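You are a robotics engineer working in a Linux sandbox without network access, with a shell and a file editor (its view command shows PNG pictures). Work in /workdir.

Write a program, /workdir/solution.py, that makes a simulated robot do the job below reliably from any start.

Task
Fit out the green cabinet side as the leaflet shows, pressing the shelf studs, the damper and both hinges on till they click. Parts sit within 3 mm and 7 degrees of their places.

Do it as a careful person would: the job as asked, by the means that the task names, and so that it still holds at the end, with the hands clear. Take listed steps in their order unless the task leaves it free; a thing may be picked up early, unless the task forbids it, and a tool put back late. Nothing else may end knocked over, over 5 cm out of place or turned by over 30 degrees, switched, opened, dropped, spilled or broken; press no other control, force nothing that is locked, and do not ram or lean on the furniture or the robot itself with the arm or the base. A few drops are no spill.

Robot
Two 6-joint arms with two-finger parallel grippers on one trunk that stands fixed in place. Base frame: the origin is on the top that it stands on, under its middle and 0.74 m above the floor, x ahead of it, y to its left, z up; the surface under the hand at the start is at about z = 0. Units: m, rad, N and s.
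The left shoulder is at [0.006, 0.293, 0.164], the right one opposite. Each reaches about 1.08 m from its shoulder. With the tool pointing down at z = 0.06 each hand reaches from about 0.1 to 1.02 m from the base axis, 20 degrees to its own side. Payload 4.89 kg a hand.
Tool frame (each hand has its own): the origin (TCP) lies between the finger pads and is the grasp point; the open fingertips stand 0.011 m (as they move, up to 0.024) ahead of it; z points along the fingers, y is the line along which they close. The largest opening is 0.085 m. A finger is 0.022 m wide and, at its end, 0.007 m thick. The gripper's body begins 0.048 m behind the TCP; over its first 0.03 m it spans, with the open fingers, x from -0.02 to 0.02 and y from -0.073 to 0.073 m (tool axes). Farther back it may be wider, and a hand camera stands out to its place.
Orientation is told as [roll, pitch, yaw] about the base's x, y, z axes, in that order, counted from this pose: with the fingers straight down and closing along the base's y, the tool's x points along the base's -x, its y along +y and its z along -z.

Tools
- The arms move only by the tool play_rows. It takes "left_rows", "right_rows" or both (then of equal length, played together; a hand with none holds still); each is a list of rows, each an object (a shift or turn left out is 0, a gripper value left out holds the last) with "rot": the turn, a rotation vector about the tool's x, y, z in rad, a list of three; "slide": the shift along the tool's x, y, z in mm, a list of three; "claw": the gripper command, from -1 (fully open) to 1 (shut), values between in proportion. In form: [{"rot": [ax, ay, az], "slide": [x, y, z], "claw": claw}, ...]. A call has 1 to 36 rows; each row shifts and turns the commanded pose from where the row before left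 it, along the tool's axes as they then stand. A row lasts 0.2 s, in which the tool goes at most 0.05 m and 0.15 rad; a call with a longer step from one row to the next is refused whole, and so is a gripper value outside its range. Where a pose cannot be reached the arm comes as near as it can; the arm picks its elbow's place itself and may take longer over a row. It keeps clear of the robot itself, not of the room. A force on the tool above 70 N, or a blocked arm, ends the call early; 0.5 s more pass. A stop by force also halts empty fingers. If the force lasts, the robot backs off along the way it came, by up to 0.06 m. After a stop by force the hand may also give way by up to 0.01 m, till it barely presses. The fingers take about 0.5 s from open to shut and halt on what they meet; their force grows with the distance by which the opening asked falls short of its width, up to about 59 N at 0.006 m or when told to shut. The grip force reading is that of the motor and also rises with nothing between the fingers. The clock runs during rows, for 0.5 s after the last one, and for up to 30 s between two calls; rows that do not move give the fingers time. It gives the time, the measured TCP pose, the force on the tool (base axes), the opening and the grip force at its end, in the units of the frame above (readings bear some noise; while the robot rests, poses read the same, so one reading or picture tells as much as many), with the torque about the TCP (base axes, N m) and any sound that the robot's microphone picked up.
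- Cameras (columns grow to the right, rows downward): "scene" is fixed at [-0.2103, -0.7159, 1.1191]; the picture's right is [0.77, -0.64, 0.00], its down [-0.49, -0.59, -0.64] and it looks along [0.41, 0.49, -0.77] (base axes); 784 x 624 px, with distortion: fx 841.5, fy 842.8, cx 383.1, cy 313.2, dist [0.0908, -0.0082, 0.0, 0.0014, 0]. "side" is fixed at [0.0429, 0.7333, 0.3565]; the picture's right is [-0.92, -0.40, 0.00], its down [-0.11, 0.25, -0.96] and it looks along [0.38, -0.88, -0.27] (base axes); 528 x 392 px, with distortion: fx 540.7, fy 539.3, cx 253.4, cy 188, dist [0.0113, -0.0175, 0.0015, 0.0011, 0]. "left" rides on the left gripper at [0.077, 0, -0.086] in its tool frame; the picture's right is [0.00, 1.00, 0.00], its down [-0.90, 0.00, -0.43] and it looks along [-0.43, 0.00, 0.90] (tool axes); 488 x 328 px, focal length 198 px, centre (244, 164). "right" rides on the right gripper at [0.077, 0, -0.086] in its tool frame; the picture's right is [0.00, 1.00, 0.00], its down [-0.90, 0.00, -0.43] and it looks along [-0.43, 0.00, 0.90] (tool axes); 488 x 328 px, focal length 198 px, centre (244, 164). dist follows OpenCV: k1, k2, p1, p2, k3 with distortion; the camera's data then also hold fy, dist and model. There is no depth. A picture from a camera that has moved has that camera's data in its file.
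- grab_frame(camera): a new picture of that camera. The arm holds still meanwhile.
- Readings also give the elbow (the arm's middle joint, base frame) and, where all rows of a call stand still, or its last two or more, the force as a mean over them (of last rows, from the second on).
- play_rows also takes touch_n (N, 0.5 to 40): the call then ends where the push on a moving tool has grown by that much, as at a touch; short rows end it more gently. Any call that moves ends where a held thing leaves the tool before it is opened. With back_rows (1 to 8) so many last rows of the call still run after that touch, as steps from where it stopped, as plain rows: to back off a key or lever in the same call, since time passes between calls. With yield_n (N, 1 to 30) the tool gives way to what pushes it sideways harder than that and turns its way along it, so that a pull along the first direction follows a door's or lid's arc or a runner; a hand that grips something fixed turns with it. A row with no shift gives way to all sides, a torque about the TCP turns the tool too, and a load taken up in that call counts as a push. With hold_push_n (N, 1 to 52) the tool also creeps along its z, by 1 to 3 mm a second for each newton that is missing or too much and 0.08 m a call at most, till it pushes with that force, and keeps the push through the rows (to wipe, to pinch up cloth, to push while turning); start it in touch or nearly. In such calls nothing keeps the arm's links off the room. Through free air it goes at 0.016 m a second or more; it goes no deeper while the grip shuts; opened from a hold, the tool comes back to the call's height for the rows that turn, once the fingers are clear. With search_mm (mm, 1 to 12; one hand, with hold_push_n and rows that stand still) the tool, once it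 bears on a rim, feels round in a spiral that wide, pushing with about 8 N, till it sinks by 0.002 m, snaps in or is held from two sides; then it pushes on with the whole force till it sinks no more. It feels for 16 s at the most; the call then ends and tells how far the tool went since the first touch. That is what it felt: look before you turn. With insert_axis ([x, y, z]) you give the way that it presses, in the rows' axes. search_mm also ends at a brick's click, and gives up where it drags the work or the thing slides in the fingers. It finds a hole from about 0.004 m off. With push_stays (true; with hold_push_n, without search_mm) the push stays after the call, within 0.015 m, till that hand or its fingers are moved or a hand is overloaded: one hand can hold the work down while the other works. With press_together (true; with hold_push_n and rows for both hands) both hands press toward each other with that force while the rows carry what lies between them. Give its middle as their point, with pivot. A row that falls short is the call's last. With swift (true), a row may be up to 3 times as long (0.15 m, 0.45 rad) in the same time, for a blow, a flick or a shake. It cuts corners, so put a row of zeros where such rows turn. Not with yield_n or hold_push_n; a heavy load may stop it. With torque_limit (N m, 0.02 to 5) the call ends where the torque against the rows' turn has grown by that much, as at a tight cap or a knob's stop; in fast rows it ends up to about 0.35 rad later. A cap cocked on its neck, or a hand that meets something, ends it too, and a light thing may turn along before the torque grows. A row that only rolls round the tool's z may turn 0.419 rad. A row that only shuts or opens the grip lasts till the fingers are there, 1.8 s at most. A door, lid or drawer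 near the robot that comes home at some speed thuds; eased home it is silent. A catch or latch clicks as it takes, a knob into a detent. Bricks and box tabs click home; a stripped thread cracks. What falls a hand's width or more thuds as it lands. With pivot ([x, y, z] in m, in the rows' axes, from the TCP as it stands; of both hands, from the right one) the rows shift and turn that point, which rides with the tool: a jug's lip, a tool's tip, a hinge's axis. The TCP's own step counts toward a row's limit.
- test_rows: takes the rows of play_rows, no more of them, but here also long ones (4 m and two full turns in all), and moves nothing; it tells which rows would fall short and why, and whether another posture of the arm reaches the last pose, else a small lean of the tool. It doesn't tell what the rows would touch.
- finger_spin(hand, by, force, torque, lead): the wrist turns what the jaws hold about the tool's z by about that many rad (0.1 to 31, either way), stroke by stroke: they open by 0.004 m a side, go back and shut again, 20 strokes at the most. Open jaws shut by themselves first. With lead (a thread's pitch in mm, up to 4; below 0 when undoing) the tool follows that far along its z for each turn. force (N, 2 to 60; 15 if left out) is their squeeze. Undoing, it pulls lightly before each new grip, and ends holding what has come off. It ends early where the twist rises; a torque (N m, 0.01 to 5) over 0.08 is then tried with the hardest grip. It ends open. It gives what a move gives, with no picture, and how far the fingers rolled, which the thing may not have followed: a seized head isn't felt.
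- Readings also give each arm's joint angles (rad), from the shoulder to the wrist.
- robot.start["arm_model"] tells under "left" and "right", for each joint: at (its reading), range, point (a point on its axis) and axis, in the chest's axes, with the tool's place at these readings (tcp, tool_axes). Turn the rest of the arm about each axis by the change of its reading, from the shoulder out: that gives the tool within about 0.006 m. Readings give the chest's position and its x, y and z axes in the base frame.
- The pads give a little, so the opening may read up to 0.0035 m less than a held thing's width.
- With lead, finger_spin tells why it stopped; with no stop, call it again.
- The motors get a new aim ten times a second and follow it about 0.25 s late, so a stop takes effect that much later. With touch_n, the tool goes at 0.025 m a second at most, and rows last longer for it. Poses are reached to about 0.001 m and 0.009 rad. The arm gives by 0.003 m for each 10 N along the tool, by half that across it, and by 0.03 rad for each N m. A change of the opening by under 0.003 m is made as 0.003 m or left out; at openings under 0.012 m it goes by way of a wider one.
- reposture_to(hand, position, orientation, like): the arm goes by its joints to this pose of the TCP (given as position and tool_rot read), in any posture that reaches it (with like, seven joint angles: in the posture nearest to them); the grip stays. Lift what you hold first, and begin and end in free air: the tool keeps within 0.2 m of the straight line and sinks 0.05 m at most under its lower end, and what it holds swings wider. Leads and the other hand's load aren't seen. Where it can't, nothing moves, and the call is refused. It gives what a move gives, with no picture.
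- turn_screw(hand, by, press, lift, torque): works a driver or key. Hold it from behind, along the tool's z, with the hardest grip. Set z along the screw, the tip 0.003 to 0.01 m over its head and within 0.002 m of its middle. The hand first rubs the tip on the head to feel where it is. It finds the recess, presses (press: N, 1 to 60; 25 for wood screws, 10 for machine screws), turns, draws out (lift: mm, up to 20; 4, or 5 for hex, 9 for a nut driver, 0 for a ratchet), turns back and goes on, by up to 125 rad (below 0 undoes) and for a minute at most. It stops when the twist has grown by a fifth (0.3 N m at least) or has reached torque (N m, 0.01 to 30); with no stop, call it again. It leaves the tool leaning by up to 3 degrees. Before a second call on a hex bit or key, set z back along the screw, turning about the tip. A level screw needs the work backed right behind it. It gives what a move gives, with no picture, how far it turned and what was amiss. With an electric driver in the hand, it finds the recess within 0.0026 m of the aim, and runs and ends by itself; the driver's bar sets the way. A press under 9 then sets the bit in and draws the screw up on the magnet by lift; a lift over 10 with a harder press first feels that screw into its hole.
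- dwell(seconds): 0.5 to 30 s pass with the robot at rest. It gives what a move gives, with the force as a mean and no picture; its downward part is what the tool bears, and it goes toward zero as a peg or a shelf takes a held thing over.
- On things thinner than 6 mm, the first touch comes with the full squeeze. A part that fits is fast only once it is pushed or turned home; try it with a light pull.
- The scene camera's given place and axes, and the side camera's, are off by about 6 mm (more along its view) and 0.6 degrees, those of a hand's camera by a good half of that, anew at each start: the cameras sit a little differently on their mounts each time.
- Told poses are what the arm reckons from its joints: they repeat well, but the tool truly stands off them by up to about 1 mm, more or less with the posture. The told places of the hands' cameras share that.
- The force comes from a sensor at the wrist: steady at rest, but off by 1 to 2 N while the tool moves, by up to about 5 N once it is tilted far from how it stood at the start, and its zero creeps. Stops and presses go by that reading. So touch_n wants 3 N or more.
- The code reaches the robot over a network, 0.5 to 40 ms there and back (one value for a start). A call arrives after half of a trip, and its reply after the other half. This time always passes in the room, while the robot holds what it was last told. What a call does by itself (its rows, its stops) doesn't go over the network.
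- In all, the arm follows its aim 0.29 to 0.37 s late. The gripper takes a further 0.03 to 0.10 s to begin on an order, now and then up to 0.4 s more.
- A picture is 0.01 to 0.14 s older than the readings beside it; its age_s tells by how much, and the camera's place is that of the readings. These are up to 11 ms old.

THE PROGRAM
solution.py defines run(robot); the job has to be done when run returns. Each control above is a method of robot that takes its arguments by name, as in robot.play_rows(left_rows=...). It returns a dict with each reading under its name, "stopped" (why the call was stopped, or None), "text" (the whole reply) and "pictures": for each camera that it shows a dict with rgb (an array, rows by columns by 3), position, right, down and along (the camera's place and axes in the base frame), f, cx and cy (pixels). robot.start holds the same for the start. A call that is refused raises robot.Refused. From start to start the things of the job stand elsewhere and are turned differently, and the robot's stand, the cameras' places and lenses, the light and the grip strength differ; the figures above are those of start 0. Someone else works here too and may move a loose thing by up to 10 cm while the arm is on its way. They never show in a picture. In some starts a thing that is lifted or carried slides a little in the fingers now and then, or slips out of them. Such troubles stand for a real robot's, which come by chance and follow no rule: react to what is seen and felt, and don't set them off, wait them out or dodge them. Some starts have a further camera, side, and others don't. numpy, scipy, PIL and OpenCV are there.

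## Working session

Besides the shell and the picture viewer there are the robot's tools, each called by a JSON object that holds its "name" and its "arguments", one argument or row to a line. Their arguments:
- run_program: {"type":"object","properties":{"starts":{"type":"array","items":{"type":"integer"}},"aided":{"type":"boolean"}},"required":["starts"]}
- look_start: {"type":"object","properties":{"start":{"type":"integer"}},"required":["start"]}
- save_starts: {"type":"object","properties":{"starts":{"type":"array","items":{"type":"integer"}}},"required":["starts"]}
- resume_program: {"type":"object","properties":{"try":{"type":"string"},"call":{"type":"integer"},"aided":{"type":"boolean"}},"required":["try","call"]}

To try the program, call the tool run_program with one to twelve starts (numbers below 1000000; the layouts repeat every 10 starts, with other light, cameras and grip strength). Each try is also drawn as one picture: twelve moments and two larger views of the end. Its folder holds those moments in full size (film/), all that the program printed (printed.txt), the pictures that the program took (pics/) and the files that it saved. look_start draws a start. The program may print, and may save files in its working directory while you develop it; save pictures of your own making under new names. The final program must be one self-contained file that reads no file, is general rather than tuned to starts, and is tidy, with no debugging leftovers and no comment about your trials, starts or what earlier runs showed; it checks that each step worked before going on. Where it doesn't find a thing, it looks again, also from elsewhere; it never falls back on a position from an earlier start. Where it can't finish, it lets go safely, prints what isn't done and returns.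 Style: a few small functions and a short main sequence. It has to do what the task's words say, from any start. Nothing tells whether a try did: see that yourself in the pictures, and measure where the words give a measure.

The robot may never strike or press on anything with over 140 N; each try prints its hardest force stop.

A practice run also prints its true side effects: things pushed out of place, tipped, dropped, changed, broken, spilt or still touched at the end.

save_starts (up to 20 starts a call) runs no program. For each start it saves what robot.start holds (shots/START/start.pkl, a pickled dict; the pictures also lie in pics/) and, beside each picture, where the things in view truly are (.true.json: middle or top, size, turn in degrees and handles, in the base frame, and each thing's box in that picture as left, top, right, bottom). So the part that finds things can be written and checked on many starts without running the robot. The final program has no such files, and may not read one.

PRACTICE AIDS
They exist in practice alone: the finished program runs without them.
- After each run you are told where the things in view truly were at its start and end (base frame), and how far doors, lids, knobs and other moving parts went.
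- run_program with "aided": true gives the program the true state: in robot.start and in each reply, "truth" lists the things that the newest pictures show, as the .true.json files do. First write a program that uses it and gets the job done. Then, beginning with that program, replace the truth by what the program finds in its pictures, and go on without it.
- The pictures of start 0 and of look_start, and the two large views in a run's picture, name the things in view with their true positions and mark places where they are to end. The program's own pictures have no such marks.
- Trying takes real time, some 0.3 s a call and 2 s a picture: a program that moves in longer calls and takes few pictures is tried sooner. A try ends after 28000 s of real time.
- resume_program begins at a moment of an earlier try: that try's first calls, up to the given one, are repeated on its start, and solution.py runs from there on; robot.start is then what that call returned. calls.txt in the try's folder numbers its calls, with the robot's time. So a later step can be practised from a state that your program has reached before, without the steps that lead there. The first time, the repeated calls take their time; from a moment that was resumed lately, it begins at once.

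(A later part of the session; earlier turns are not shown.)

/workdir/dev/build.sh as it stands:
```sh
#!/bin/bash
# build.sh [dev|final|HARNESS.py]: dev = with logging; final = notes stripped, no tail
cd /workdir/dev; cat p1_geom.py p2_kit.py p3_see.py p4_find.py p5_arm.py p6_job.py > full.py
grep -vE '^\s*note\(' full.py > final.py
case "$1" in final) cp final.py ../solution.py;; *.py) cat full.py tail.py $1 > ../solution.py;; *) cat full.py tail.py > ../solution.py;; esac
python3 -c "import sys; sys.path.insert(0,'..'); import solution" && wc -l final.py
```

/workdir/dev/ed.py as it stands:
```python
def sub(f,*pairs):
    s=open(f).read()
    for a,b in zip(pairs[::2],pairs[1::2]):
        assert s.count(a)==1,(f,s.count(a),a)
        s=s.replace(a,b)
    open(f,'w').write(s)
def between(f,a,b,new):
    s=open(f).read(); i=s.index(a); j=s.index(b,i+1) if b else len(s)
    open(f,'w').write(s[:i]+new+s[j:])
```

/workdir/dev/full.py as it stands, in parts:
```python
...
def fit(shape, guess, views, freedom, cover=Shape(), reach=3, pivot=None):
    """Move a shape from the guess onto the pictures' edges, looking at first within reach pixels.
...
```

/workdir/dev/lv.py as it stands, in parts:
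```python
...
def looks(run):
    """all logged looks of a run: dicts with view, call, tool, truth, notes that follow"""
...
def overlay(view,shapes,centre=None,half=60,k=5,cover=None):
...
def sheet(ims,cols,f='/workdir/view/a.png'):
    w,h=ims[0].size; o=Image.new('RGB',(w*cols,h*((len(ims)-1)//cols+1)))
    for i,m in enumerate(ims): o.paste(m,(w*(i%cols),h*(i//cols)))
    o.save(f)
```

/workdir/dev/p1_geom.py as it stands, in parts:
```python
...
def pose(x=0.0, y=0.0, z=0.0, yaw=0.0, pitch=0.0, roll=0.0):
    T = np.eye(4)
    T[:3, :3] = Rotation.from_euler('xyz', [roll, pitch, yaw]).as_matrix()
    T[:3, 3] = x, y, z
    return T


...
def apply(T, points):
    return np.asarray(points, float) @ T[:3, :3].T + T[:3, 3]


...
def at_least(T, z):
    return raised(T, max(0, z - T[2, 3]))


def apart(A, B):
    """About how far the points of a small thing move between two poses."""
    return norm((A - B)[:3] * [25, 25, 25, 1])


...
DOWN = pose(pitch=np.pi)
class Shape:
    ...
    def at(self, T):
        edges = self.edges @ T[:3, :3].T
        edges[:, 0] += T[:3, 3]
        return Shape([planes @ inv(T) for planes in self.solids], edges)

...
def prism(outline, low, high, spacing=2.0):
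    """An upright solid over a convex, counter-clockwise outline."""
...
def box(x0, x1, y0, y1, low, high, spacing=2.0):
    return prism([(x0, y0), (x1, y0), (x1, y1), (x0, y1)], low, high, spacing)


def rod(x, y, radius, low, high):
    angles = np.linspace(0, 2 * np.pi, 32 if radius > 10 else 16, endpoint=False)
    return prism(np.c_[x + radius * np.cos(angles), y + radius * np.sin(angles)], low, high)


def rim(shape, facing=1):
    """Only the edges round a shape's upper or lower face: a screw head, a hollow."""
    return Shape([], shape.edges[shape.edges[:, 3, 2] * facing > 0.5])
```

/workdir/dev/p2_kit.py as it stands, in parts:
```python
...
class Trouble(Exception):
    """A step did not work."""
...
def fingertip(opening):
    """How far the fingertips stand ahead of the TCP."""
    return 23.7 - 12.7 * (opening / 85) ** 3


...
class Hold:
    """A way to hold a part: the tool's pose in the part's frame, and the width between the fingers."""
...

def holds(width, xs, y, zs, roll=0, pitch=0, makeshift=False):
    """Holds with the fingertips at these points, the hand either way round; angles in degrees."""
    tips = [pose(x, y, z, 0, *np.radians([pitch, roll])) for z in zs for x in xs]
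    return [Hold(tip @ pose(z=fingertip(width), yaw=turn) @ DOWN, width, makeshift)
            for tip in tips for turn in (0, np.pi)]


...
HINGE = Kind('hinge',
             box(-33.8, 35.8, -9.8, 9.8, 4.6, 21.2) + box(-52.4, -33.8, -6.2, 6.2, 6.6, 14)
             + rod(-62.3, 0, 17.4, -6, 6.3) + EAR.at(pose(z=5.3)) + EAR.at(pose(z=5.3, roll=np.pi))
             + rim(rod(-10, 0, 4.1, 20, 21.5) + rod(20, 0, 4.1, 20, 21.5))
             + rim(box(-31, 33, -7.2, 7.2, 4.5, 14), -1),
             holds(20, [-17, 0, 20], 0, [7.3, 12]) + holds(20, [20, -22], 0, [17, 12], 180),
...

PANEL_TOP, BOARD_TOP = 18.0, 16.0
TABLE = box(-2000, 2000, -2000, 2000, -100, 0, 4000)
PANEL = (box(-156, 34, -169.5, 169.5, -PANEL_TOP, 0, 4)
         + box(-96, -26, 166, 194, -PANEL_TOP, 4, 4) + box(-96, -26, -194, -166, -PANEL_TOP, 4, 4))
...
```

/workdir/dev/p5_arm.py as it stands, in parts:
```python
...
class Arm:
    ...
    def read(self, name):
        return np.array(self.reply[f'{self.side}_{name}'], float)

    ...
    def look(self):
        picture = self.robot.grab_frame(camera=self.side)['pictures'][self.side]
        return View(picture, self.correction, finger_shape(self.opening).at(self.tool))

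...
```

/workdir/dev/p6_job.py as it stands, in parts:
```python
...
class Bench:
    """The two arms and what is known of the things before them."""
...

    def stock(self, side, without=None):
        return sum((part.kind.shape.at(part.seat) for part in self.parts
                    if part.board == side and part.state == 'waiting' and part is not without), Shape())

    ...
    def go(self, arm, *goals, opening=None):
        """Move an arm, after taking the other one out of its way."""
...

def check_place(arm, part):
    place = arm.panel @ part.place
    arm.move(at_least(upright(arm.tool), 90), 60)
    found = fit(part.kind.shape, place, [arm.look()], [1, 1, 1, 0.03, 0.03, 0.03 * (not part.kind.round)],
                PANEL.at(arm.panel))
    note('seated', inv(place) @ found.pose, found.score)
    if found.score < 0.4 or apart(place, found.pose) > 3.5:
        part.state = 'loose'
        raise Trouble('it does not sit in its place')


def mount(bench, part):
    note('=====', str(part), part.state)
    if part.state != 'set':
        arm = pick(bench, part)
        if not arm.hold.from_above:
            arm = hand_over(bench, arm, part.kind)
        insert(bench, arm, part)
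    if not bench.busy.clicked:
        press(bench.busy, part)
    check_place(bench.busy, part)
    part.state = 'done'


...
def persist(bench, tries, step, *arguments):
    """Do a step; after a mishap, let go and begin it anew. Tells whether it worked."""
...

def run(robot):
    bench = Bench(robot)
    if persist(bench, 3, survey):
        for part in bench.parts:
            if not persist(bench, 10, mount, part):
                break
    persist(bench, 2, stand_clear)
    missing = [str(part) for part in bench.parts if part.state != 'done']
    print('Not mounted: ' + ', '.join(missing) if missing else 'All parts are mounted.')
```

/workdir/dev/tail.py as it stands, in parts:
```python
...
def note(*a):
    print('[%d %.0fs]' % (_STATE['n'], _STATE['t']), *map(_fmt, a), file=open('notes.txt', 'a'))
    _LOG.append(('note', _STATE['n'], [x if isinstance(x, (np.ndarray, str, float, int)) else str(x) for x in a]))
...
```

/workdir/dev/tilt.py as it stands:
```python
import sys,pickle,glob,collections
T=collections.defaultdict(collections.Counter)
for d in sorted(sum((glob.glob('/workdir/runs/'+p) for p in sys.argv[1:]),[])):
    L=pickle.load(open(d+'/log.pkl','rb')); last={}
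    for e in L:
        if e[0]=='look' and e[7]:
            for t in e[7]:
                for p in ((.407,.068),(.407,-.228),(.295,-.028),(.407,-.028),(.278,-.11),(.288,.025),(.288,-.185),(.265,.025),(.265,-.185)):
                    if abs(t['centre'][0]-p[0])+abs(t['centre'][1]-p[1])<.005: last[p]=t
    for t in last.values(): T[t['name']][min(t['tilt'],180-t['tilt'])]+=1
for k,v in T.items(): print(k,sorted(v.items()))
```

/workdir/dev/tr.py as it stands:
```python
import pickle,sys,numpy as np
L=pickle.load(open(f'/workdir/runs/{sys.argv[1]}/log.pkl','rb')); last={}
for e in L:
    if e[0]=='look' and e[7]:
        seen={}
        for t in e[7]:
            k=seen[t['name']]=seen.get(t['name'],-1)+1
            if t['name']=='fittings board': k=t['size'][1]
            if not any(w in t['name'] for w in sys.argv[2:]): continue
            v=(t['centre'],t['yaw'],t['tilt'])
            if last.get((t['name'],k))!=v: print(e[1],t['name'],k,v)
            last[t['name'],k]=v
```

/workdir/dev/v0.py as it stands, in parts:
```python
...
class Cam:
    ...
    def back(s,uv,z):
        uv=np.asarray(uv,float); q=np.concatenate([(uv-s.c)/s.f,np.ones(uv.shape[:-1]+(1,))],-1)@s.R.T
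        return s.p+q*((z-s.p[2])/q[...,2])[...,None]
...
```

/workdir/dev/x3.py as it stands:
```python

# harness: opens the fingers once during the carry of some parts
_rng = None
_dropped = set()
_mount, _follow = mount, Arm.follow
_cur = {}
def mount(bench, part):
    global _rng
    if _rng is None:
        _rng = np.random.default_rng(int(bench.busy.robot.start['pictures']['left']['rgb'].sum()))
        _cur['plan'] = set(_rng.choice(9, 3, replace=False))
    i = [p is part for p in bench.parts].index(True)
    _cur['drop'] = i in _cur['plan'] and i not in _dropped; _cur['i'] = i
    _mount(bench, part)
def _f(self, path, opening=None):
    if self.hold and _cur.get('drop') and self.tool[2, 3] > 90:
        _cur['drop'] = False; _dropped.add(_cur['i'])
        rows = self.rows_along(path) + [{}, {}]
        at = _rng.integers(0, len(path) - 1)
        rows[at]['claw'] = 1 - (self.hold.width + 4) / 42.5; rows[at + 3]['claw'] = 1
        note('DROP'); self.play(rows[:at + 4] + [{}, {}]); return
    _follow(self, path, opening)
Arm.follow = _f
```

```bash
cd /workdir; python3 dev/tr.py 019_start64 dowel damper "hinge plate"; f(){ echo "== $1"; grep -E " (found|grasp|check|TROUBLE|hand over|held) " runs/019_start$1/notes.txt | awk -v a=$2 -v b=$3 '{n=substr($1,2)+0} n>=a&&n<=b' | cut -c1-130; }; f 64 215 325; f 51 360 415; python3 dev/tr.py 019_start51 "cabinet hinge"; python3 dev/tilt.py '019*'; cd dev; cat > t5.py <<'E'
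from lv import *
ims=[]
K=[k for k in looks('019_start51') if k['call']>360 and k['notes'] and k['notes'][0][0] in('found','check')][:2]
T=K[0]['notes'][0][1]
for k in K: ims.append(overlay(k['make'](),[HINGE.shape.at(T)],apply(T,HINGE.shape.middle),110,3))
sheet(ims,2)
E
python3 t5.py
```

```text
5 hinge plate 0 ([0.36, 0.228, 0.018], -61.0, 0)
5 beech dowel 0 ([0.433, 0.25, 0.022], -61.0, 0)
5 hinge plate 1 ([0.267, -0.366, 0.018], -74.0, 0)
5 beech dowel 1 ([0.334, -0.33, 0.022], -74.0, 0)
5 door damper 0 ([0.386, -0.336, 0.02], -74.0, 0)
61 beech dowel 0 ([0.407, 0.068, 0.024], -60.0, 1)
85 beech dowel 1 ([0.407, -0.228, 0.024], -61.0, 1)
97 door damper 0 ([0.386, -0.337, 0.02], -73.0, 0)
213 door damper 0 ([0.403, -0.252, 0.026], 90.0, 90)
230 beech dowel 1 ([0.352, -0.091, 0.274], -142.0, 89)
230 door damper 0 ([0.337, -0.11, 0.273], 131.0, 5)
232 beech dowel 1 ([0.353, -0.092, 0.274], -142.0, 89)
232 door damper 0 ([0.337, -0.11, 0.273], 130.0, 5)
243 beech dowel 1 ([0.378, -0.008, 0.022], 172.0, 90)
243 door damper 0 ([0.276, -0.111, 0.075], -90.0, 5)
261 door damper 0 ([0.279, -0.11, 0.022], -90.0, 0)
300 hinge plate 1 ([0.266, -0.367, 0.018], -74.0, 0)
319 hinge plate 1 ([0.287, -0.185, 0.072], -90.0, 0)
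334 hinge plate 1 ([0.288, -0.185, 0.02], -90.0, 0)
343 hinge plate 0 ([0.286, 0.024, 0.067], -90.0, 7)
355 hinge plate 0 ([0.288, 0.025, 0.02], -90.0, 0)
== 64
[221 356s] found [404.8, -264.3, 24.8] r[69.4, -72.4, -76.3] 0.65 204.18
[221 356s] grasp (117.79 right [-29.0, 19.6, 8.3] r[90.0, -0.0, -0.0])
[223 364s] check [-0.4, -0.0, 0.4] r[0.0, -0.1, 0.1] 0.66
[228 372s] hand over -937.43 right 0.14 [12.0, 0.0, 27.4] r[-180.0, 0.0, 0.0]
[230 377s] held [-0.6, 0.4, -1.1] r[-0.0, 0.5, 3.9] 0.44 0.34 [-29.1, 19.6, 8.3] r[90.0, -0.0, -0.0]
[232 383s] check [0.2, 1.1, -0.1] r[-0.1, 0.0, 0.0] 0.39
[243 404s] held [0.1, -0.1, 0.5] r[0.0, 0.8, -0.1] 0.59 0.56 [11.4, 0.0, 27.0] r[-180.0, 0.0, 0.0]
[247 414s] searched [1.2, 0.8, 2.5] [-0.4, 0.7, 0.8] stopped in row 6 (left hand): it sank and bears again, or is held from two si
[261 434s] grasp (2.77 left [0.0, 0.0, 28.9] r[0.0, 180.0, 0.0])
[269 452s] TROUBLE it slipped out of the fingers
[284 482s] found [265.7, -365.3, 15.5] r[-0.0, 0.2, 16.4] 0.82 299.49
[284 482s] grasp (3.37 left [0.0, 0.0, 28.9] r[0.0, 180.0, 0.0])
[288 501s] check [0.4, -0.7, 0.5] r[0.1, -0.1, 0.0] 0.68
[293 508s] TROUBLE it slipped out of the fingers
[308 537s] found [265.1, -366.3, 15.7] r[-0.2, 0.3, 15.8] 0.85 319.47
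[308 537s] grasp (3.67 left [0.0, 0.0, 28.9] r[0.0, 180.0, 0.0])
[312 556s] check [0.2, -0.8, 0.4] r[0.0, -0.1, 0.0] 0.71
[319 566s] held [-0.2, -0.6, 0.4] r[0.0, -1.2, -0.1] 0.59 0.64 [0.3, 0.0, 28.9] r[0.0, 180.0, 0.0]
== 51
[363 613s] TROUBLE something was in the way of the fingers
[375 632s] found [327.0, 130.5, 22.6] r[173.0, 25.0, 0.6] 0.69 425.39
[375 632s] grasp (350.53 left [20.0, -0.0, -6.5] r[0.0, 0.0, 180.0])
[377 639s] check [-0.1, 0.2, -0.2] r[0.0, -0.1, 0.1] 0.67
[381 645s] TROUBLE something was in the way of the fingers
[393 663s] found [326.9, 130.6, 22.8] r[172.8, 24.9, 0.5] 0.71 443.84
[393 663s] grasp (360.29 left [20.0, -0.0, -11.5] r[-0.0, -0.0, 0.0])
[395 672s] check [0.1, 0.1, 0.3] r[0.0, 0.3, 0.1] 0.74
[399 679s] TROUBLE something was in the way of the fingers
[411 699s] found [326.9, 130.6, 22.7] r[172.9, 25.0, 0.7] 0.71 437.35
[411 699s] grasp (410.33 left [-22.0, -0.0, -11.5] r[0.0, 0.0, 180.0])
[413 706s] check [-0.1, 0.5, -0.4] r[0.0, -0.1, -0.1] 0.70
5 cabinet hinge 0 ([0.243, 0.312, 0.03], -83.0, 0)
5 cabinet hinge 1 ([0.209, -0.417, 0.03], -86.0, 0)
195 cabinet hinge 0 ([0.243, 0.313, 0.03], -83.0, 0)
349 cabinet hinge 0 ([0.306, 0.123, 0.014], 107.0, 174)
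beech dowel [(0, 1), (1, 4), (2, 4), (3, 3)]
shelf stud [(0, 12)]
door damper [(0, 6)]
hinge plate [(0, 12)]
cabinet hinge [(0, 10)]
```

View /workdir/view/a.png

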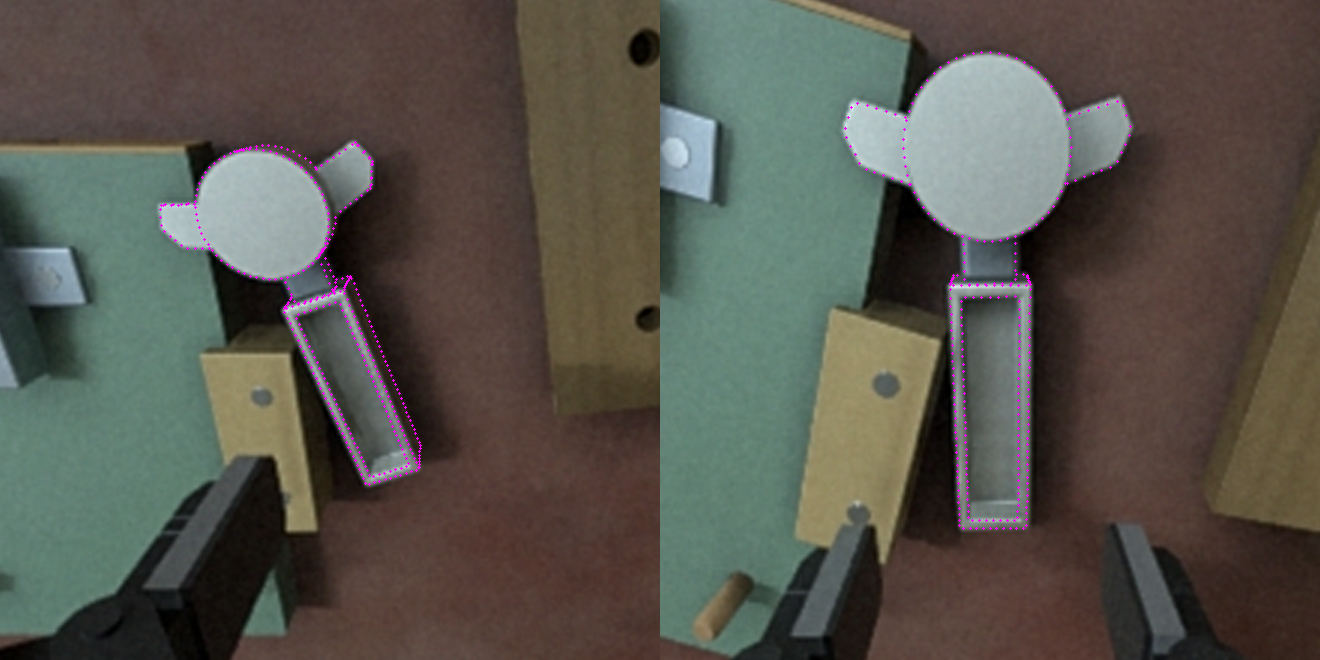

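```bash
cd /workdir/dev; python3 - <<'E'
from ed import *
between('p2_kit.py','def holds(','PANEL_TOP, BOARD_TOP','''def holds(width, xs, y, zs, roll=0, pitch=0, yaw=0, makeshift=False):
    """Holds with the fingertips at these points, the hand either way round; angles in degrees."""
    tips = [pose(x, y, z, *np.radians([yaw, pitch, roll])) for z in zs for x in xs]
    return [Hold(tip @ pose(z=fingertip(width), yaw=turn) @ DOWN, width, makeshift)
            for tip in tips for turn in (0, np.pi)]


@dataclass
class Kind:
    """A fitting. Its frame lies on the face it is mounted on, x toward the cabinet's back."""
    name: str
    shape: Shape
    holds: list             # the best first
    rests: tuple            # rolls at which it can lie, in degrees
    top: float              # height of the face that is pressed
    depth: float            # from first touch to home
    round: bool = False
    clicks: bool = False
    yellow: float = -1.0    # how much yellower than the rest of a picture it is at least

    @property
    def play(self):
        """By how much a loose one may be off a first guess, along and about the base's axes."""
        tilt = 0.02 if self.round else 0.17
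        return [4.5, 4.5, 4.5, tilt, tilt, 0.14]


DOWEL = Kind(
    'dowel', rod(0, 0, 3.8, -11.7, 22.7),
    holds(8, [0], 0, [8.3]) + holds(8, [-2.8], 0, [-11, -7], pitch=90)
    + holds(8, [-2.8], 0, [5.5, 0, -19], pitch=90, makeshift=True)
    + holds(35, [0, 8, -8], 2.8, [5.5], roll=90, makeshift=True),
    rests=(0, 90), top=23, depth=12, round=True, yellow=0.04)
END_FOR_END = pose(z=11, roll=np.pi)    # leaves a dowel as it is

STUD = Kind(
    'shelf stud', rod(0, 0, 5.85, 0, 13.5) + rod(0, 0, 2.2, -8.7, 0),
    holds(12, [0], 0, [3.3, 7.5]) + holds(12, [-3.5], 0, [-6.5], pitch=90) + holds(12, [0], 0, [4.5], roll=180)
    + holds(12, [-3.5], 0, [2, 10, 19], pitch=90, makeshift=True)
    + holds(23, [0, 8, -8], 4, [2.4], roll=90, makeshift=True),
    rests=(0, 90, 180), top=14, depth=9, round=True, clicks=True, yellow=0.25)

PLUNGER = (rod(-9.6, 0, 3, -43.6, -27.7) + rod(-9.6, 0, 4.7, -48.6, -43.6)).at(pose(pitch=np.pi / 2))
DAMPER = Kind(
    'damper',
    box(-27.7, 23.7, -7.6, 7.6, 0, 16.6) + PLUNGER + rod(-12, 0, 3.4, -10, 0) + rod(12, 0, 2.4, -10, 0),
    holds(16, [0, 12, -15], 0, [3.8, 8]) + holds(17, [-29], 4, [8.3], roll=90)
    + holds(17, [-29], -4, [8.3], roll=-90) + holds(16, [-25], 0, [12], roll=180)
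    + holds(17, [27], 3, [8.3], roll=90, makeshift=True) + holds(17, [27], -3, [8.3], roll=-90, makeshift=True),
    rests=(0, 90, 180, 270), top=17, depth=10, clicks=True)

PLATE = Kind(
    'hinge plate',
    box(-29.7, 31.4, -6.6, 6.6, 0, 14) + box(-8.7, 8.7, -26.5, 26.5, 0, 3.2)
    + rod(0, 16, 3.4, -10, 0) + rod(0, -16, 3.4, -10, 0) + rod(24, 0, 2.4, -10, 0)
    + rim(rod(22, 0, 3.5, 0, 14.2) + rod(0, 18, 3.5, 0, 3.5) + rod(0, -18, 3.5, 0, 3.5)),
    holds(14, [0, 8, -8, 21, -21], 0, [5.3, 8.5]) + holds(14, [24, -24], 0, [11, 7], roll=180)
    + holds(62, [1], 0, [5], yaw=90, makeshift=True) + holds(62, [1], 0, [9], roll=180, yaw=90, makeshift=True),
    rests=(0, 180), top=14, depth=10)

EAR = prism([(-68.8, 15), (-55.3, 15), (-59.8, 28.5), (-66.6, 31.7), (-72.6, 29)], -0.75, 0.75)
HINGE = Kind(
    'hinge',
    box(-33.8, 35.8, -9.8, 9.8, 4.6, 21.2) + box(-52.4, -33.8, -6.2, 6.2, 6.6, 14)
    + rod(-62.3, 0, 17.4, -6, 6.3) + EAR.at(pose(z=5.3)) + EAR.at(pose(z=5.3, roll=np.pi))
    + rim(rod(-10, 0, 4.1, 20, 21.5) + rod(20, 0, 4.1, 20, 21.5)) + rim(box(-31, 33, -7.2, 7.2, 4.5, 14), -1),
    holds(20, [-17, 0, 20], 0, [7.3, 12]) + holds(20, [20, -22], 0, [17, 12], roll=180)
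    + holds(70, [1], 0, [16], yaw=90, makeshift=True)
    + holds(35, [-62.3], 0, [3], roll=180, yaw=90, makeshift=True),
    rests=(0, 180), top=21, depth=9.5, clicks=True)

''')
between('p6_job.py','def check_place(','def mount(','''def check_place(bench, part):
    """See that a part sits in its place."""
    arm = bench.busy
    place = arm.panel @ part.place
    bench.go(arm, at_least(place @ DOWN, 96), opening=60)
    freedom = [1, 1, 1, 0.03, 0.03, 0 if part.kind.round else 0.03]
    found = fit(part.kind.shape, place, [arm.look()], freedom, PANEL.at(arm.panel))
    note('seated', inv(place) @ found.pose, found.score)
    if found.score < 0.4 or apart(place, found.pose) > 3.5:
        part.state = 'loose'
        raise Trouble(f'{part} does not sit in its place')
    part.state = 'done'


''')
sub('p6_job.py',"""    check_place(bench.busy, part)
    part.state = 'done'
""",'''    check_place(bench, part)


def inspect(bench):
    """Look at the parts once more, as handling a later one may have disturbed them; hinges hide their plates."""
    for part in bench.parts:
        if part.kind is not PLATE:
            check_place(bench, part)
''',"    def stock(self","""    def missing(self):
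        return [part for part in self.parts if part.state != 'done']

    def stock(self""")
between('p6_job.py','def run(',None,'''def run(robot):
    bench = Bench(robot)
    if persist(bench, 3, survey):
        for _ in range(3):
            mounted = all(persist(bench, 10, mount, part) for part in bench.missing())
            if not mounted or persist(bench, 1, inspect):
                break
    persist(bench, 2, stand_clear)
    print('Not mounted: ' + ', '.join(map(str, bench.missing())) if bench.missing() else 'All parts are mounted.')
''')
s=open('x3.py').read()
s=s.replace("_cur['plan'] = set(_rng.choice(9, 3, replace=False))","_cur['plan'] = set(_rng.choice([4, 5, 6, 7, 8], 3, replace=False)); _cur['shift'] = set(_rng.choice(9, 3, replace=False))")
s=s.replace("    _mount(bench, part)\n","""    if i in _cur['shift']:
        _cur['shift'].discard(i); r, a = 100 * _rng.random() ** 1.5 + 5, 6.28 * _rng.random()
        bench.boards[part.board] = bench.boards[part.board] @ pose(r * np.cos(a), r * np.sin(a), 0, _rng.normal() * 0.15 * (_rng.random() < 0.5)); note('SHIFT', r)
    _mount(bench, part)
""")
open('x5.py','w').write(s)
E
./build.sh x5.py
```

```text
1120 final.py
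```

{"name": "run_program", "arguments": {
  "starts": [80,81,83,85,87,88],
  "aided": true
}}

```text
start 80: the program ran to its end; ended at 721 s after 419 calls; force stops 0; side effects: none; picture: runs/020_start80/film.png
truly, at the start (base frame, m): hinge plate middle [0.357, 0.182, 0.018], turned -62.0 degrees; beech dowel middle [0.431, 0.203, 0.022], turned -62.0 degrees; hinge plate middle [0.344, -0.398, 0.018], turned -84.0 degrees; beech dowel middle [0.417, -0.373, 0.022], turned -84.0 degrees; cabinet hinge middle [0.345, 0.266, 0.03], turned -62.0 degrees; shelf stud middle [0.411, 0.24, 0.019], turned -62.0 degrees; cabinet hinge middle [0.382, -0.474, 0.03], turned -84.0 degrees; shelf stud middle [0.421, -0.415, 0.019], turned -84.0 degrees; door damper middle [0.466, -0.388, 0.02], turned -84.0 degrees; leaflet middle [0.659, -0.049, 0.133], turned -92.0 degrees; fittings board middle [0.41, -0.425, 0.018], turned -84.0 degrees; screw box middle [0.68, -0.64, 0.024], turned -73.0 degrees; fittings board middle [0.369, 0.227, 0.018], turned -62.0 degrees
truly, at the end (base frame, m): hinge plate middle [0.288, 0.025, 0.02], turned -90.0 degrees; beech dowel middle [0.407, 0.068, 0.024], turned -59.0 degrees; hinge plate middle [0.288, -0.185, 0.02], turned -90.0 degrees; beech dowel middle [0.407, -0.228, 0.023], turned -60.0 degrees; cabinet hinge middle [0.265, 0.025, 0.026], turned -90.0 degrees; shelf stud middle [0.295, -0.028, 0.021], turned -59.0 degrees; cabinet hinge middle [0.265, -0.185, 0.026], turned -90.0 degrees; shelf stud middle [0.407, -0.028, 0.021], turned 56.0 degrees; door damper middle [0.278, -0.11, 0.022], turned -90.0 degrees; fittings board middle [0.41, -0.424, 0.018], turned -83.0 degrees; screw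 box middle [0.68, -0.64, 0.024], turned -73.0 degrees
mount the dowel from the right board - its board has been moved
mount the shelf stud from the left board - its board has been moved
mount the damper from the right board - it slipped out of the fingers
mount the hinge plate from the left board - it slipped out of the fingers
mount the hinge from the right board - it slipped out of the fingers
All parts are mounted.
real 621 cpu 104

start 81: the program ran to its end; ended at 328 s after 188 calls; force stops 0; side effects: none; picture: runs/020_start81/film.png
truly, at the start (base frame, m): hinge plate middle [0.225, 0.229, 0.018], turned -83.0 degrees; beech dowel middle [0.301, 0.223, 0.022], turned -83.0 degrees; hinge plate middle [0.174, -0.339, 0.018], turned -86.0 degrees; beech dowel middle [0.248, -0.318, 0.022], turned -86.0 degrees; cabinet hinge middle [0.243, 0.312, 0.03], turned -83.0 degrees; shelf stud middle [0.296, 0.264, 0.019], turned -83.0 degrees; cabinet hinge middle [0.209, -0.417, 0.03], turned -86.0 degrees; shelf stud middle [0.251, -0.36, 0.019], turned -86.0 degrees; door damper middle [0.297, -0.335, 0.02], turned -86.0 degrees; leaflet middle [0.628, -0.017, 0.133], turned -84.0 degrees; screw box middle [0.68, -0.64, 0.024], turned -73.0 degrees
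truly, at the end (base frame, m): hinge plate middle [0.225, 0.229, 0.018], turned -83.0 degrees; beech dowel middle [0.407, 0.068, 0.024], turned 90.0 degrees; hinge plate middle [0.174, -0.339, 0.018], turned -86.0 degrees; beech dowel middle [0.407, -0.228, 0.024], turned -60.0 degrees; cabinet hinge middle [0.243, 0.312, 0.03], turned -83.0 degrees; shelf stud middle [0.295, -0.028, 0.021], turned -90.0 degrees; cabinet hinge middle [0.209, -0.417, 0.03], turned -86.0 degrees; shelf stud middle [0.407, -0.028, 0.021], turned 59.0 degrees; door damper middle [0.279, -0.11, 0.022], turned -90.0 degrees; fittings board middle [0.24, -0.369, 0.018], turned -86.0 degrees; screw box middle [0.68, -0.64, 0.024], turned -73.0 degrees
mount the dowel from the left board - its board has been moved
mount the hinge plate from the right board - the left arm fell short
mount the hinge plate from the right board - the left arm fell short
mount the hinge plate from the right board - the left arm fell short
mount the hinge plate from the right board - the left arm fell short
mount the hinge plate from the right board - the left arm fell short
mount the hinge plate from the right board - the left arm fell short
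mount the hinge plate from the right board - the left arm fell short
mount the hinge plate from the right board - the left arm fell short
mount the hinge plate from the right board - the left arm fell short
mount the hinge plate from the right board - the left arm fell short
Not mounted: the hinge plate from the right board, the hinge plate from the left board, the hinge from the left board, the hinge from the right board
real 259 cpu 25

start 83: the program ran to its end; ended at 740 s after 411 calls; force stops 0; side effects: none; picture: runs/020_start83/film.png
truly, at the start (base frame, m): hinge plate middle [0.169, 0.199, 0.018], turned -85.0 degrees; beech dowel middle [0.245, 0.189, 0.022], turned -85.0 degrees; hinge plate middle [0.278, -0.332, 0.018], turned -87.0 degrees; beech dowel middle [0.352, -0.312, 0.022], turned -87.0 degrees; cabinet hinge middle [0.191, 0.281, 0.03], turned -85.0 degrees; shelf stud middle [0.242, 0.231, 0.019], turned -85.0 degrees; cabinet hinge middle [0.311, -0.41, 0.03], turned -87.0 degrees; shelf stud middle [0.354, -0.354, 0.019], turned -87.0 degrees; door damper middle [0.4, -0.329, 0.02], turned -87.0 degrees; leaflet middle [0.652, -0.17, 0.133], turned -99.0 degrees; fittings board middle [0.342, -0.362, 0.018], turned -87.0 degrees; screw box middle [0.68, -0.64, 0.024], turned -73.0 degrees
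truly, at the end (base frame, m): hinge plate middle [0.199, 0.148, 0.026], turned -135.0 degrees; beech dowel middle [0.407, 0.068, 0.024], turned -91.0 degrees; hinge plate middle [0.288, -0.185, 0.02], turned -90.0 degrees; beech dowel middle [0.407, -0.228, 0.023], turned -60.0 degrees; cabinet hinge middle [0.191, 0.281, 0.03], turned -85.0 degrees; shelf stud middle [0.295, -0.028, 0.021], turned 91.0 degrees; cabinet hinge middle [0.311, -0.41, 0.03], turned -87.0 degrees; shelf stud middle [0.407, -0.028, 0.021], turned -176.0 degrees; door damper middle [0.279, -0.11, 0.022], turned -90.0 degrees; fittings board middle [0.342, -0.362, 0.018], turned -87.0 degrees; screw box middle [0.68, -0.64, 0.024], turned -73.0 degrees
mount the shelf stud from the right board - it slipped out of the fingers
mount the damper from the right board - its board has been moved
mount the hinge plate from the left board - its board has been moved
mount the hinge plate from the left board - it slipped out of the fingers
mount the hinge plate from the left board - it lies so that it cannot be gripped
mount the hinge plate from the left board - it lies so that it cannot be gripped
mount the hinge plate from the left board - it lies so that it cannot be gripped
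mount the hinge plate from the left board - it lies so that it cannot be gripped
mount the hinge plate from the left board - it lies so that it cannot be gripped
mount the hinge plate from the left board - it lies so that it cannot be gripped
mount the hinge plate from the left board - it lies so that it cannot be gripped
mount the hinge plate from the left board - it lies so that it cannot be gripped
Not mounted: the hinge plate from the left board, the hinge from the left board, the hinge from the right board
real 709 cpu 240

start 85: the program ran to its end; ended at 601 s after 323 calls; force stops 0; side effects: none; picture: runs/020_start85/film.png
truly, at the start (base frame, m): hinge plate middle [0.146, 0.149, 0.018], turned -57.0 degrees; beech dowel middle [0.218, 0.176, 0.022], turned -57.0 degrees; hinge plate middle [0.262, -0.423, 0.018], turned -73.0 degrees; beech dowel middle [0.329, -0.386, 0.022], turned -73.0 degrees; cabinet hinge middle [0.128, 0.232, 0.03], turned -57.0 degrees; shelf stud middle [0.196, 0.212, 0.019], turned -57.0 degrees; cabinet hinge middle [0.313, -0.492, 0.03], turned -73.0 degrees; shelf stud middle [0.341, -0.427, 0.019], turned -73.0 degrees; door damper middle [0.38, -0.392, 0.02], turned -73.0 degrees; leaflet middle [0.644, -0.059, 0.133], turned -86.0 degrees; screw box middle [0.68, -0.64, 0.024], turned -73.0 degrees; fittings board middle [0.332, -0.438, 0.018], turned -73.0 degrees
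truly, at the end (base frame, m): hinge plate middle [0.145, 0.148, 0.018], turned -59.0 degrees; beech dowel middle [0.407, 0.068, 0.023], turned -60.0 degrees; hinge plate middle [0.262, -0.424, 0.018], turned -73.0 degrees; beech dowel middle [0.407, -0.228, 0.024], turned -60.0 degrees; cabinet hinge middle [0.128, 0.232, 0.03], turned -58.0 degrees; shelf stud middle [0.295, -0.028, 0.021], turned -59.0 degrees; cabinet hinge middle [0.313, -0.492, 0.03], turned -73.0 degrees; shelf stud middle [0.407, -0.028, 0.021], turned -121.0 degrees; door damper middle [0.374, -0.322, 0.008], turned -57.0 degrees; fittings board middle [0.332, -0.438, 0.018], turned -73.0 degrees; screw box middle [0.68, -0.64, 0.024], turned -73.0 degrees
mount the shelf stud from the left board - its board has been moved
mount the damper from the right board - it slipped out of the fingers
mount the damper from the right board - it slipped out of the fingers
mount the damper from the right board - something was in the way of the fingers
mount the damper from the right board - something was in the way of the fingers
mount the damper from the right board - something was in the way of the fingers
mount the damper from the right board - something was in the way of the fingers
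mount the damper from the right board - something was in the way of the fingers
mount the damper from the right board - something was in the way of the fingers
mount the damper from the right board - something was in the way of the fingers
mount the damper from the right board - something was in the way of the fingers
Not mounted: the damper from the right board, the hinge plate from the right board, the hinge plate from the left board, the hinge from the left board, the hinge from the right board
real 548 cpu 150

start 87: the program ran to its end; ended at 658 s after 386 calls; force stops 0; side effects: none; picture: runs/020_start87/film.png
truly, at the start (base frame, m): hinge plate middle [0.181, 0.226, 0.018], turned -107.0 degrees; beech dowel middle [0.248, 0.189, 0.022], turned -107.0 degrees; hinge plate middle [0.265, -0.356, 0.018], turned -92.0 degrees; beech dowel middle [0.34, -0.342, 0.022], turned -92.0 degrees; cabinet hinge middle [0.232, 0.295, 0.03], turned -107.0 degrees; shelf stud middle [0.26, 0.229, 0.019], turned -107.0 degrees; cabinet hinge middle [0.292, -0.437, 0.03], turned -92.0 degrees; shelf stud middle [0.339, -0.384, 0.019], turned -92.0 degrees; door damper middle [0.387, -0.363, 0.02], turned -92.0 degrees; leaflet middle [0.636, -0.125, 0.133], turned -95.0 degrees; screw box middle [0.68, -0.64, 0.024], turned -73.0 degrees; fittings board middle [0.327, -0.392, 0.018], turned -92.0 degrees; fittings board middle [0.221, 0.25, 0.018], turned -107.0 degrees
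truly, at the end (base frame, m): hinge plate middle [0.288, 0.025, 0.02], turned -90.0 degrees; beech dowel middle [0.407, 0.067, 0.024], turned -103.0 degrees; hinge plate middle [0.288, -0.185, 0.02], turned -90.0 degrees; beech dowel middle [0.407, -0.228, 0.024], turned -60.0 degrees; cabinet hinge middle [0.265, 0.025, 0.026], turned -90.0 degrees; shelf stud middle [0.295, -0.028, 0.021], turned -105.0 degrees; cabinet hinge middle [0.265, -0.185, 0.026], turned -90.0 degrees; shelf stud middle [0.407, -0.028, 0.021], turned -121.0 degrees; door damper middle [0.279, -0.11, 0.022], turned -90.0 degrees; fittings board middle [0.327, -0.392, 0.018], turned -91.0 degrees; screw box middle [0.68, -0.64, 0.024], turned -73.0 degrees
mount the shelf stud from the right board - its board has been moved
mount the damper from the right board - it slipped out of the fingers
mount the hinge plate from the right board - it slipped out of the fingers
mount the hinge from the left board - its board has been moved
mount the hinge from the left board - it slipped out of the fingers
mount the hinge from the right board - its board has been moved
All parts are mounted.
real 578 cpu 78

start 88: the program ran to its end; ended at 631 s after 387 calls; force stops 0; side effects: none; picture: runs/020_start88/film.png
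truly, at the start (base frame, m): hinge plate middle [0.211, 0.233, 0.018], turned -90.0 degrees; beech dowel middle [0.286, 0.217, 0.022], turned -90.0 degrees; hinge plate middle [0.309, -0.402, 0.018], turned -86.0 degrees; beech dowel middle [0.383, -0.381, 0.022], turned -86.0 degrees; cabinet hinge middle [0.24, 0.313, 0.03], turned -90.0 degrees; shelf stud middle [0.286, 0.259, 0.019], turned -90.0 degrees; cabinet hinge middle [0.344, -0.48, 0.03], turned -86.0 degrees; shelf stud middle [0.386, -0.423, 0.019], turned -86.0 degrees; door damper middle [0.432, -0.398, 0.02], turned -86.0 degrees; leaflet middle [0.629, -0.068, 0.133], turned -71.0 degrees; screw box middle [0.68, -0.64, 0.024], turned -73.0 degrees; fittings board middle [0.374, -0.431, 0.018], turned -86.0 degrees; fittings board middle [0.243, 0.267, 0.018], turned -90.0 degrees
truly, at the end (base frame, m): hinge plate middle [0.288, 0.025, 0.02], turned -90.0 degrees; beech dowel middle [0.407, 0.068, 0.023], turned -90.0 degrees; hinge plate middle [0.288, -0.185, 0.02], turned -90.0 degrees; beech dowel middle [0.407, -0.228, 0.024], turned -60.0 degrees; cabinet hinge middle [0.265, 0.025, 0.026], turned -90.0 degrees; shelf stud middle [0.295, -0.028, 0.021], turned 78.0 degrees; cabinet hinge middle [0.265, -0.185, 0.026], turned -90.0 degrees; shelf stud middle [0.407, -0.028, 0.021], turned 60.0 degrees; door damper middle [0.279, -0.11, 0.022], turned -90.0 degrees; fittings board middle [0.374, -0.432, 0.018], turned -86.0 degrees; screw box middle [0.68, -0.64, 0.024], turned -73.0 degrees
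mount the dowel from the right board - its board has been moved
mount the shelf stud from the left board - it slipped out of the fingers
mount the damper from the right board - its board has been moved
mount the damper from the right board - it slipped out of the fingers
mount the hinge plate from the right board - its board has been moved
mount the hinge plate from the right board - it slipped out of the fingers
mount the hinge from the left board - it slipped out of the fingers
All parts are mounted.
real 552 cpu 83
```

```bash
cd /workdir; ls; ls dev; cat dev/build.sh; cat dev/p2_kit.py
```

```text
dev
pics
runs
shots
solution.py
start0
view
build.sh
cal0.py
calls.py
d_left0.npy
d_right0.npy
ed.py
final.py
full.py
full_v2.py
g.pkl
ih.py
lib0.py
lv.py
m1.py
m2.py
m3.py
m4.py
m5.py
m6.py
m7.py
p1_geom.py
p2_kit.py
p3_see.py
p4_find.py
p5_arm.py
p6_job.py
path.py
sheet.py
st.py
t1.py
t2.py
t3.py
t4.out
t4.py
t5.py
t6.py
t7.py
tail.py
tilt.py
tilt2.py
tr.py
v0.py
x1.py
x2.py
x3.py
x4.py
x5.py
#!/bin/bash
# build.sh [dev|final|HARNESS.py]: dev = with logging; final = notes stripped, no tail
cd /workdir/dev; cat p1_geom.py p2_kit.py p3_see.py p4_find.py p5_arm.py p6_job.py > full.py
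grep -vE '^\s*note\(' full.py > final.py
case "$1" in final) cp final.py ../solution.py;; *.py) cat full.py tail.py $1 > ../solution.py;; *) cat full.py tail.py > ../solution.py;; esac
python3 -c "import sys; sys.path.insert(0,'..'); import solution" && wc -l final.py
# ---------------------------------------------------------------- the kit

class Trouble(Exception):
    """A step did not work."""


class OutOfReach(Trouble):
    """An arm did not get all the way."""


def fingertip(opening):
    """How far the fingertips stand ahead of the TCP."""
    return 23.7 - 12.7 * (opening / 85) ** 3


FINGER = box(-11, 11, 0, 7.5, -38, 0, 4) + box(-8, 8, 7, 15, -40, -6, 6) + box(-19, 19, 1, 34, -90, -38, 12)
SLACK = 9.0     # by which the fingers open wider than a part


def finger_shape(opening):
    one = FINGER.at(pose(0, opening / 2, fingertip(opening)))
    return one + one.at(pose(yaw=np.pi))


@dataclass
class Hold:
    """A way to hold a part: the tool's pose in the part's frame, and the width between the fingers."""
    tool: np.ndarray
    width: float
    makeshift: bool = False     # only good for lifting the part out of a corner

    @property
    def from_above(self):
        return self.tool[2, 2] < -0.7


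def holds(width, xs, y, zs, roll=0, pitch=0, yaw=0, makeshift=False):
    """Holds with the fingertips at these points, the hand either way round; angles in degrees."""
    tips = [pose(x, y, z, *np.radians([yaw, pitch, roll])) for z in zs for x in xs]
    return [Hold(tip @ pose(z=fingertip(width), yaw=turn) @ DOWN, width, makeshift)
            for tip in tips for turn in (0, np.pi)]


@dataclass
class Kind:
    """A fitting. Its frame lies on the face it is mounted on, x toward the cabinet's back."""
    name: str
    shape: Shape
    holds: list             # the best first
    rests: tuple            # rolls at which it can lie, in degrees
    top: float              # height of the face that is pressed
    depth: float            # from first touch to home
    round: bool = False
    clicks: bool = False
    yellow: float = -1.0    # how much yellower than the rest of a picture it is at least

    @property
    def play(self):
        """By how much a loose one may be off a first guess, along and about the base's axes."""
        tilt = 0.02 if self.round else 0.17
        return [4.5, 4.5, 4.5, tilt, tilt, 0.14]


DOWEL = Kind(
    'dowel', rod(0, 0, 3.8, -11.7, 22.7),
    holds(8, [0], 0, [8.3]) + holds(8, [-2.8], 0, [-11, -7], pitch=90)
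    + holds(8, [-2.8], 0, [5.5, 0, -19], pitch=90, makeshift=True)
    + holds(35, [0, 8, -8], 2.8, [5.5], roll=90, makeshift=True),
    rests=(0, 90), top=23, depth=12, round=True, yellow=0.04)
END_FOR_END = pose(z=11, roll=np.pi)    # leaves a dowel as it is

STUD = Kind(
    'shelf stud', rod(0, 0, 5.85, 0, 13.5) + rod(0, 0, 2.2, -8.7, 0),
    holds(12, [0], 0, [3.3, 7.5]) + holds(12, [-3.5], 0, [-6.5], pitch=90) + holds(12, [0], 0, [4.5], roll=180)
    + holds(12, [-3.5], 0, [2, 10, 19], pitch=90, makeshift=True)
    + holds(23, [0, 8, -8], 4, [2.4], roll=90, makeshift=True),
    rests=(0, 90, 180), top=14, depth=9, round=True, clicks=True, yellow=0.25)

PLUNGER = (rod(-9.6, 0, 3, -43.6, -27.7) + rod(-9.6, 0, 4.7, -48.6, -43.6)).at(pose(pitch=np.pi / 2))
DAMPER = Kind(
    'damper',
    box(-27.7, 23.7, -7.6, 7.6, 0, 16.6) + PLUNGER + rod(-12, 0, 3.4, -10, 0) + rod(12, 0, 2.4, -10, 0),
    holds(16, [0, 12, -15], 0, [3.8, 8]) + holds(17, [-29], 4, [8.3], roll=90)
    + holds(17, [-29], -4, [8.3], roll=-90) + holds(16, [-25], 0, [12], roll=180)
    + holds(17, [27], 3, [8.3], roll=90, makeshift=True) + holds(17, [27], -3, [8.3], roll=-90, makeshift=True),
    rests=(0, 90, 180, 270), top=17, depth=10, clicks=True)

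PLATE = Kind(
    'hinge plate',
    box(-29.7, 31.4, -6.6, 6.6, 0, 14) + box(-8.7, 8.7, -26.5, 26.5, 0, 3.2)
    + rod(0, 16, 3.4, -10, 0) + rod(0, -16, 3.4, -10, 0) + rod(24, 0, 2.4, -10, 0)
    + rim(rod(22, 0, 3.5, 0, 14.2) + rod(0, 18, 3.5, 0, 3.5) + rod(0, -18, 3.5, 0, 3.5)),
    holds(14, [0, 8, -8, 21, -21], 0, [5.3, 8.5]) + holds(14, [24, -24], 0, [11, 7], roll=180)
    + holds(62, [1], 0, [5], yaw=90, makeshift=True) + holds(62, [1], 0, [9], roll=180, yaw=90, makeshift=True),
    rests=(0, 180), top=14, depth=10)

EAR = prism([(-68.8, 15), (-55.3, 15), (-59.8, 28.5), (-66.6, 31.7), (-72.6, 29)], -0.75, 0.75)
HINGE = Kind(
    'hinge',
    box(-33.8, 35.8, -9.8, 9.8, 4.6, 21.2) + box(-52.4, -33.8, -6.2, 6.2, 6.6, 14)
    + rod(-62.3, 0, 17.4, -6, 6.3) + EAR.at(pose(z=5.3)) + EAR.at(pose(z=5.3, roll=np.pi))
    + rim(rod(-10, 0, 4.1, 20, 21.5) + rod(20, 0, 4.1, 20, 21.5)) + rim(box(-31, 33, -7.2, 7.2, 4.5, 14), -1),
    holds(20, [-17, 0, 20], 0, [7.3, 12]) + holds(20, [20, -22], 0, [17, 12], roll=180)
    + holds(70, [1], 0, [16], yaw=90, makeshift=True)
    + holds(35, [-62.3], 0, [3], roll=180, yaw=90, makeshift=True),
    rests=(0, 180), top=21, depth=9.5, clicks=True)

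PANEL_TOP, BOARD_TOP = 18.0, 16.0
TABLE = box(-2000, 2000, -2000, 2000, -100, 0, 4000)
PANEL = (box(-156, 34, -169.5, 169.5, -PANEL_TOP, 0, 4)
         + box(-96, -26, 166, 194, -PANEL_TOP, 4, 4) + box(-96, -26, -194, -166, -PANEL_TOP, 4, 4))
HOLES = np.array([(x, y, 0.0) for x, y in (
    (0, 148), (0, -148), (0, 52), (-112, 52), (-128, -30), (-104, -30),
    (-120, 121), (-120, 89), (-96, 105), (-120, -121), (-120, -89), (-96, -105))])
BOARDS = {'left': box(-75, 75, -82, 82, 0, BOARD_TOP, 5), 'right': box(-106, 106, -82, 82, 0, BOARD_TOP, 5)}
RIDGE = box(-26, 30, -6, 6, -6, 14, 4)      # on which a hinge waits
# In the leaflet's order: kind, its board, its seat on that board, its place on the panel.
LEAFLET = [(DOWEL, 'left', (43, -50, 16), (0, 148)), (DOWEL, 'right', (12, 50, 16), (0, -148)),
           (STUD, 'right', (12, 8, 16), (0, 52)), (STUD, 'left', (43, -8, 16), (-112, 52)),
           (DAMPER, 'right', (72, 30, 16), (-116, -30)),
           (PLATE, 'right', (-64, 34, 16), (-120, -105)), (PLATE, 'left', (-33, -34, 16), (-120, 105)),
           (HINGE, 'left', (19, 46, 22), (-120, 105)), (HINGE, 'right', (-12, -46, 22), (-120, -105))]
```

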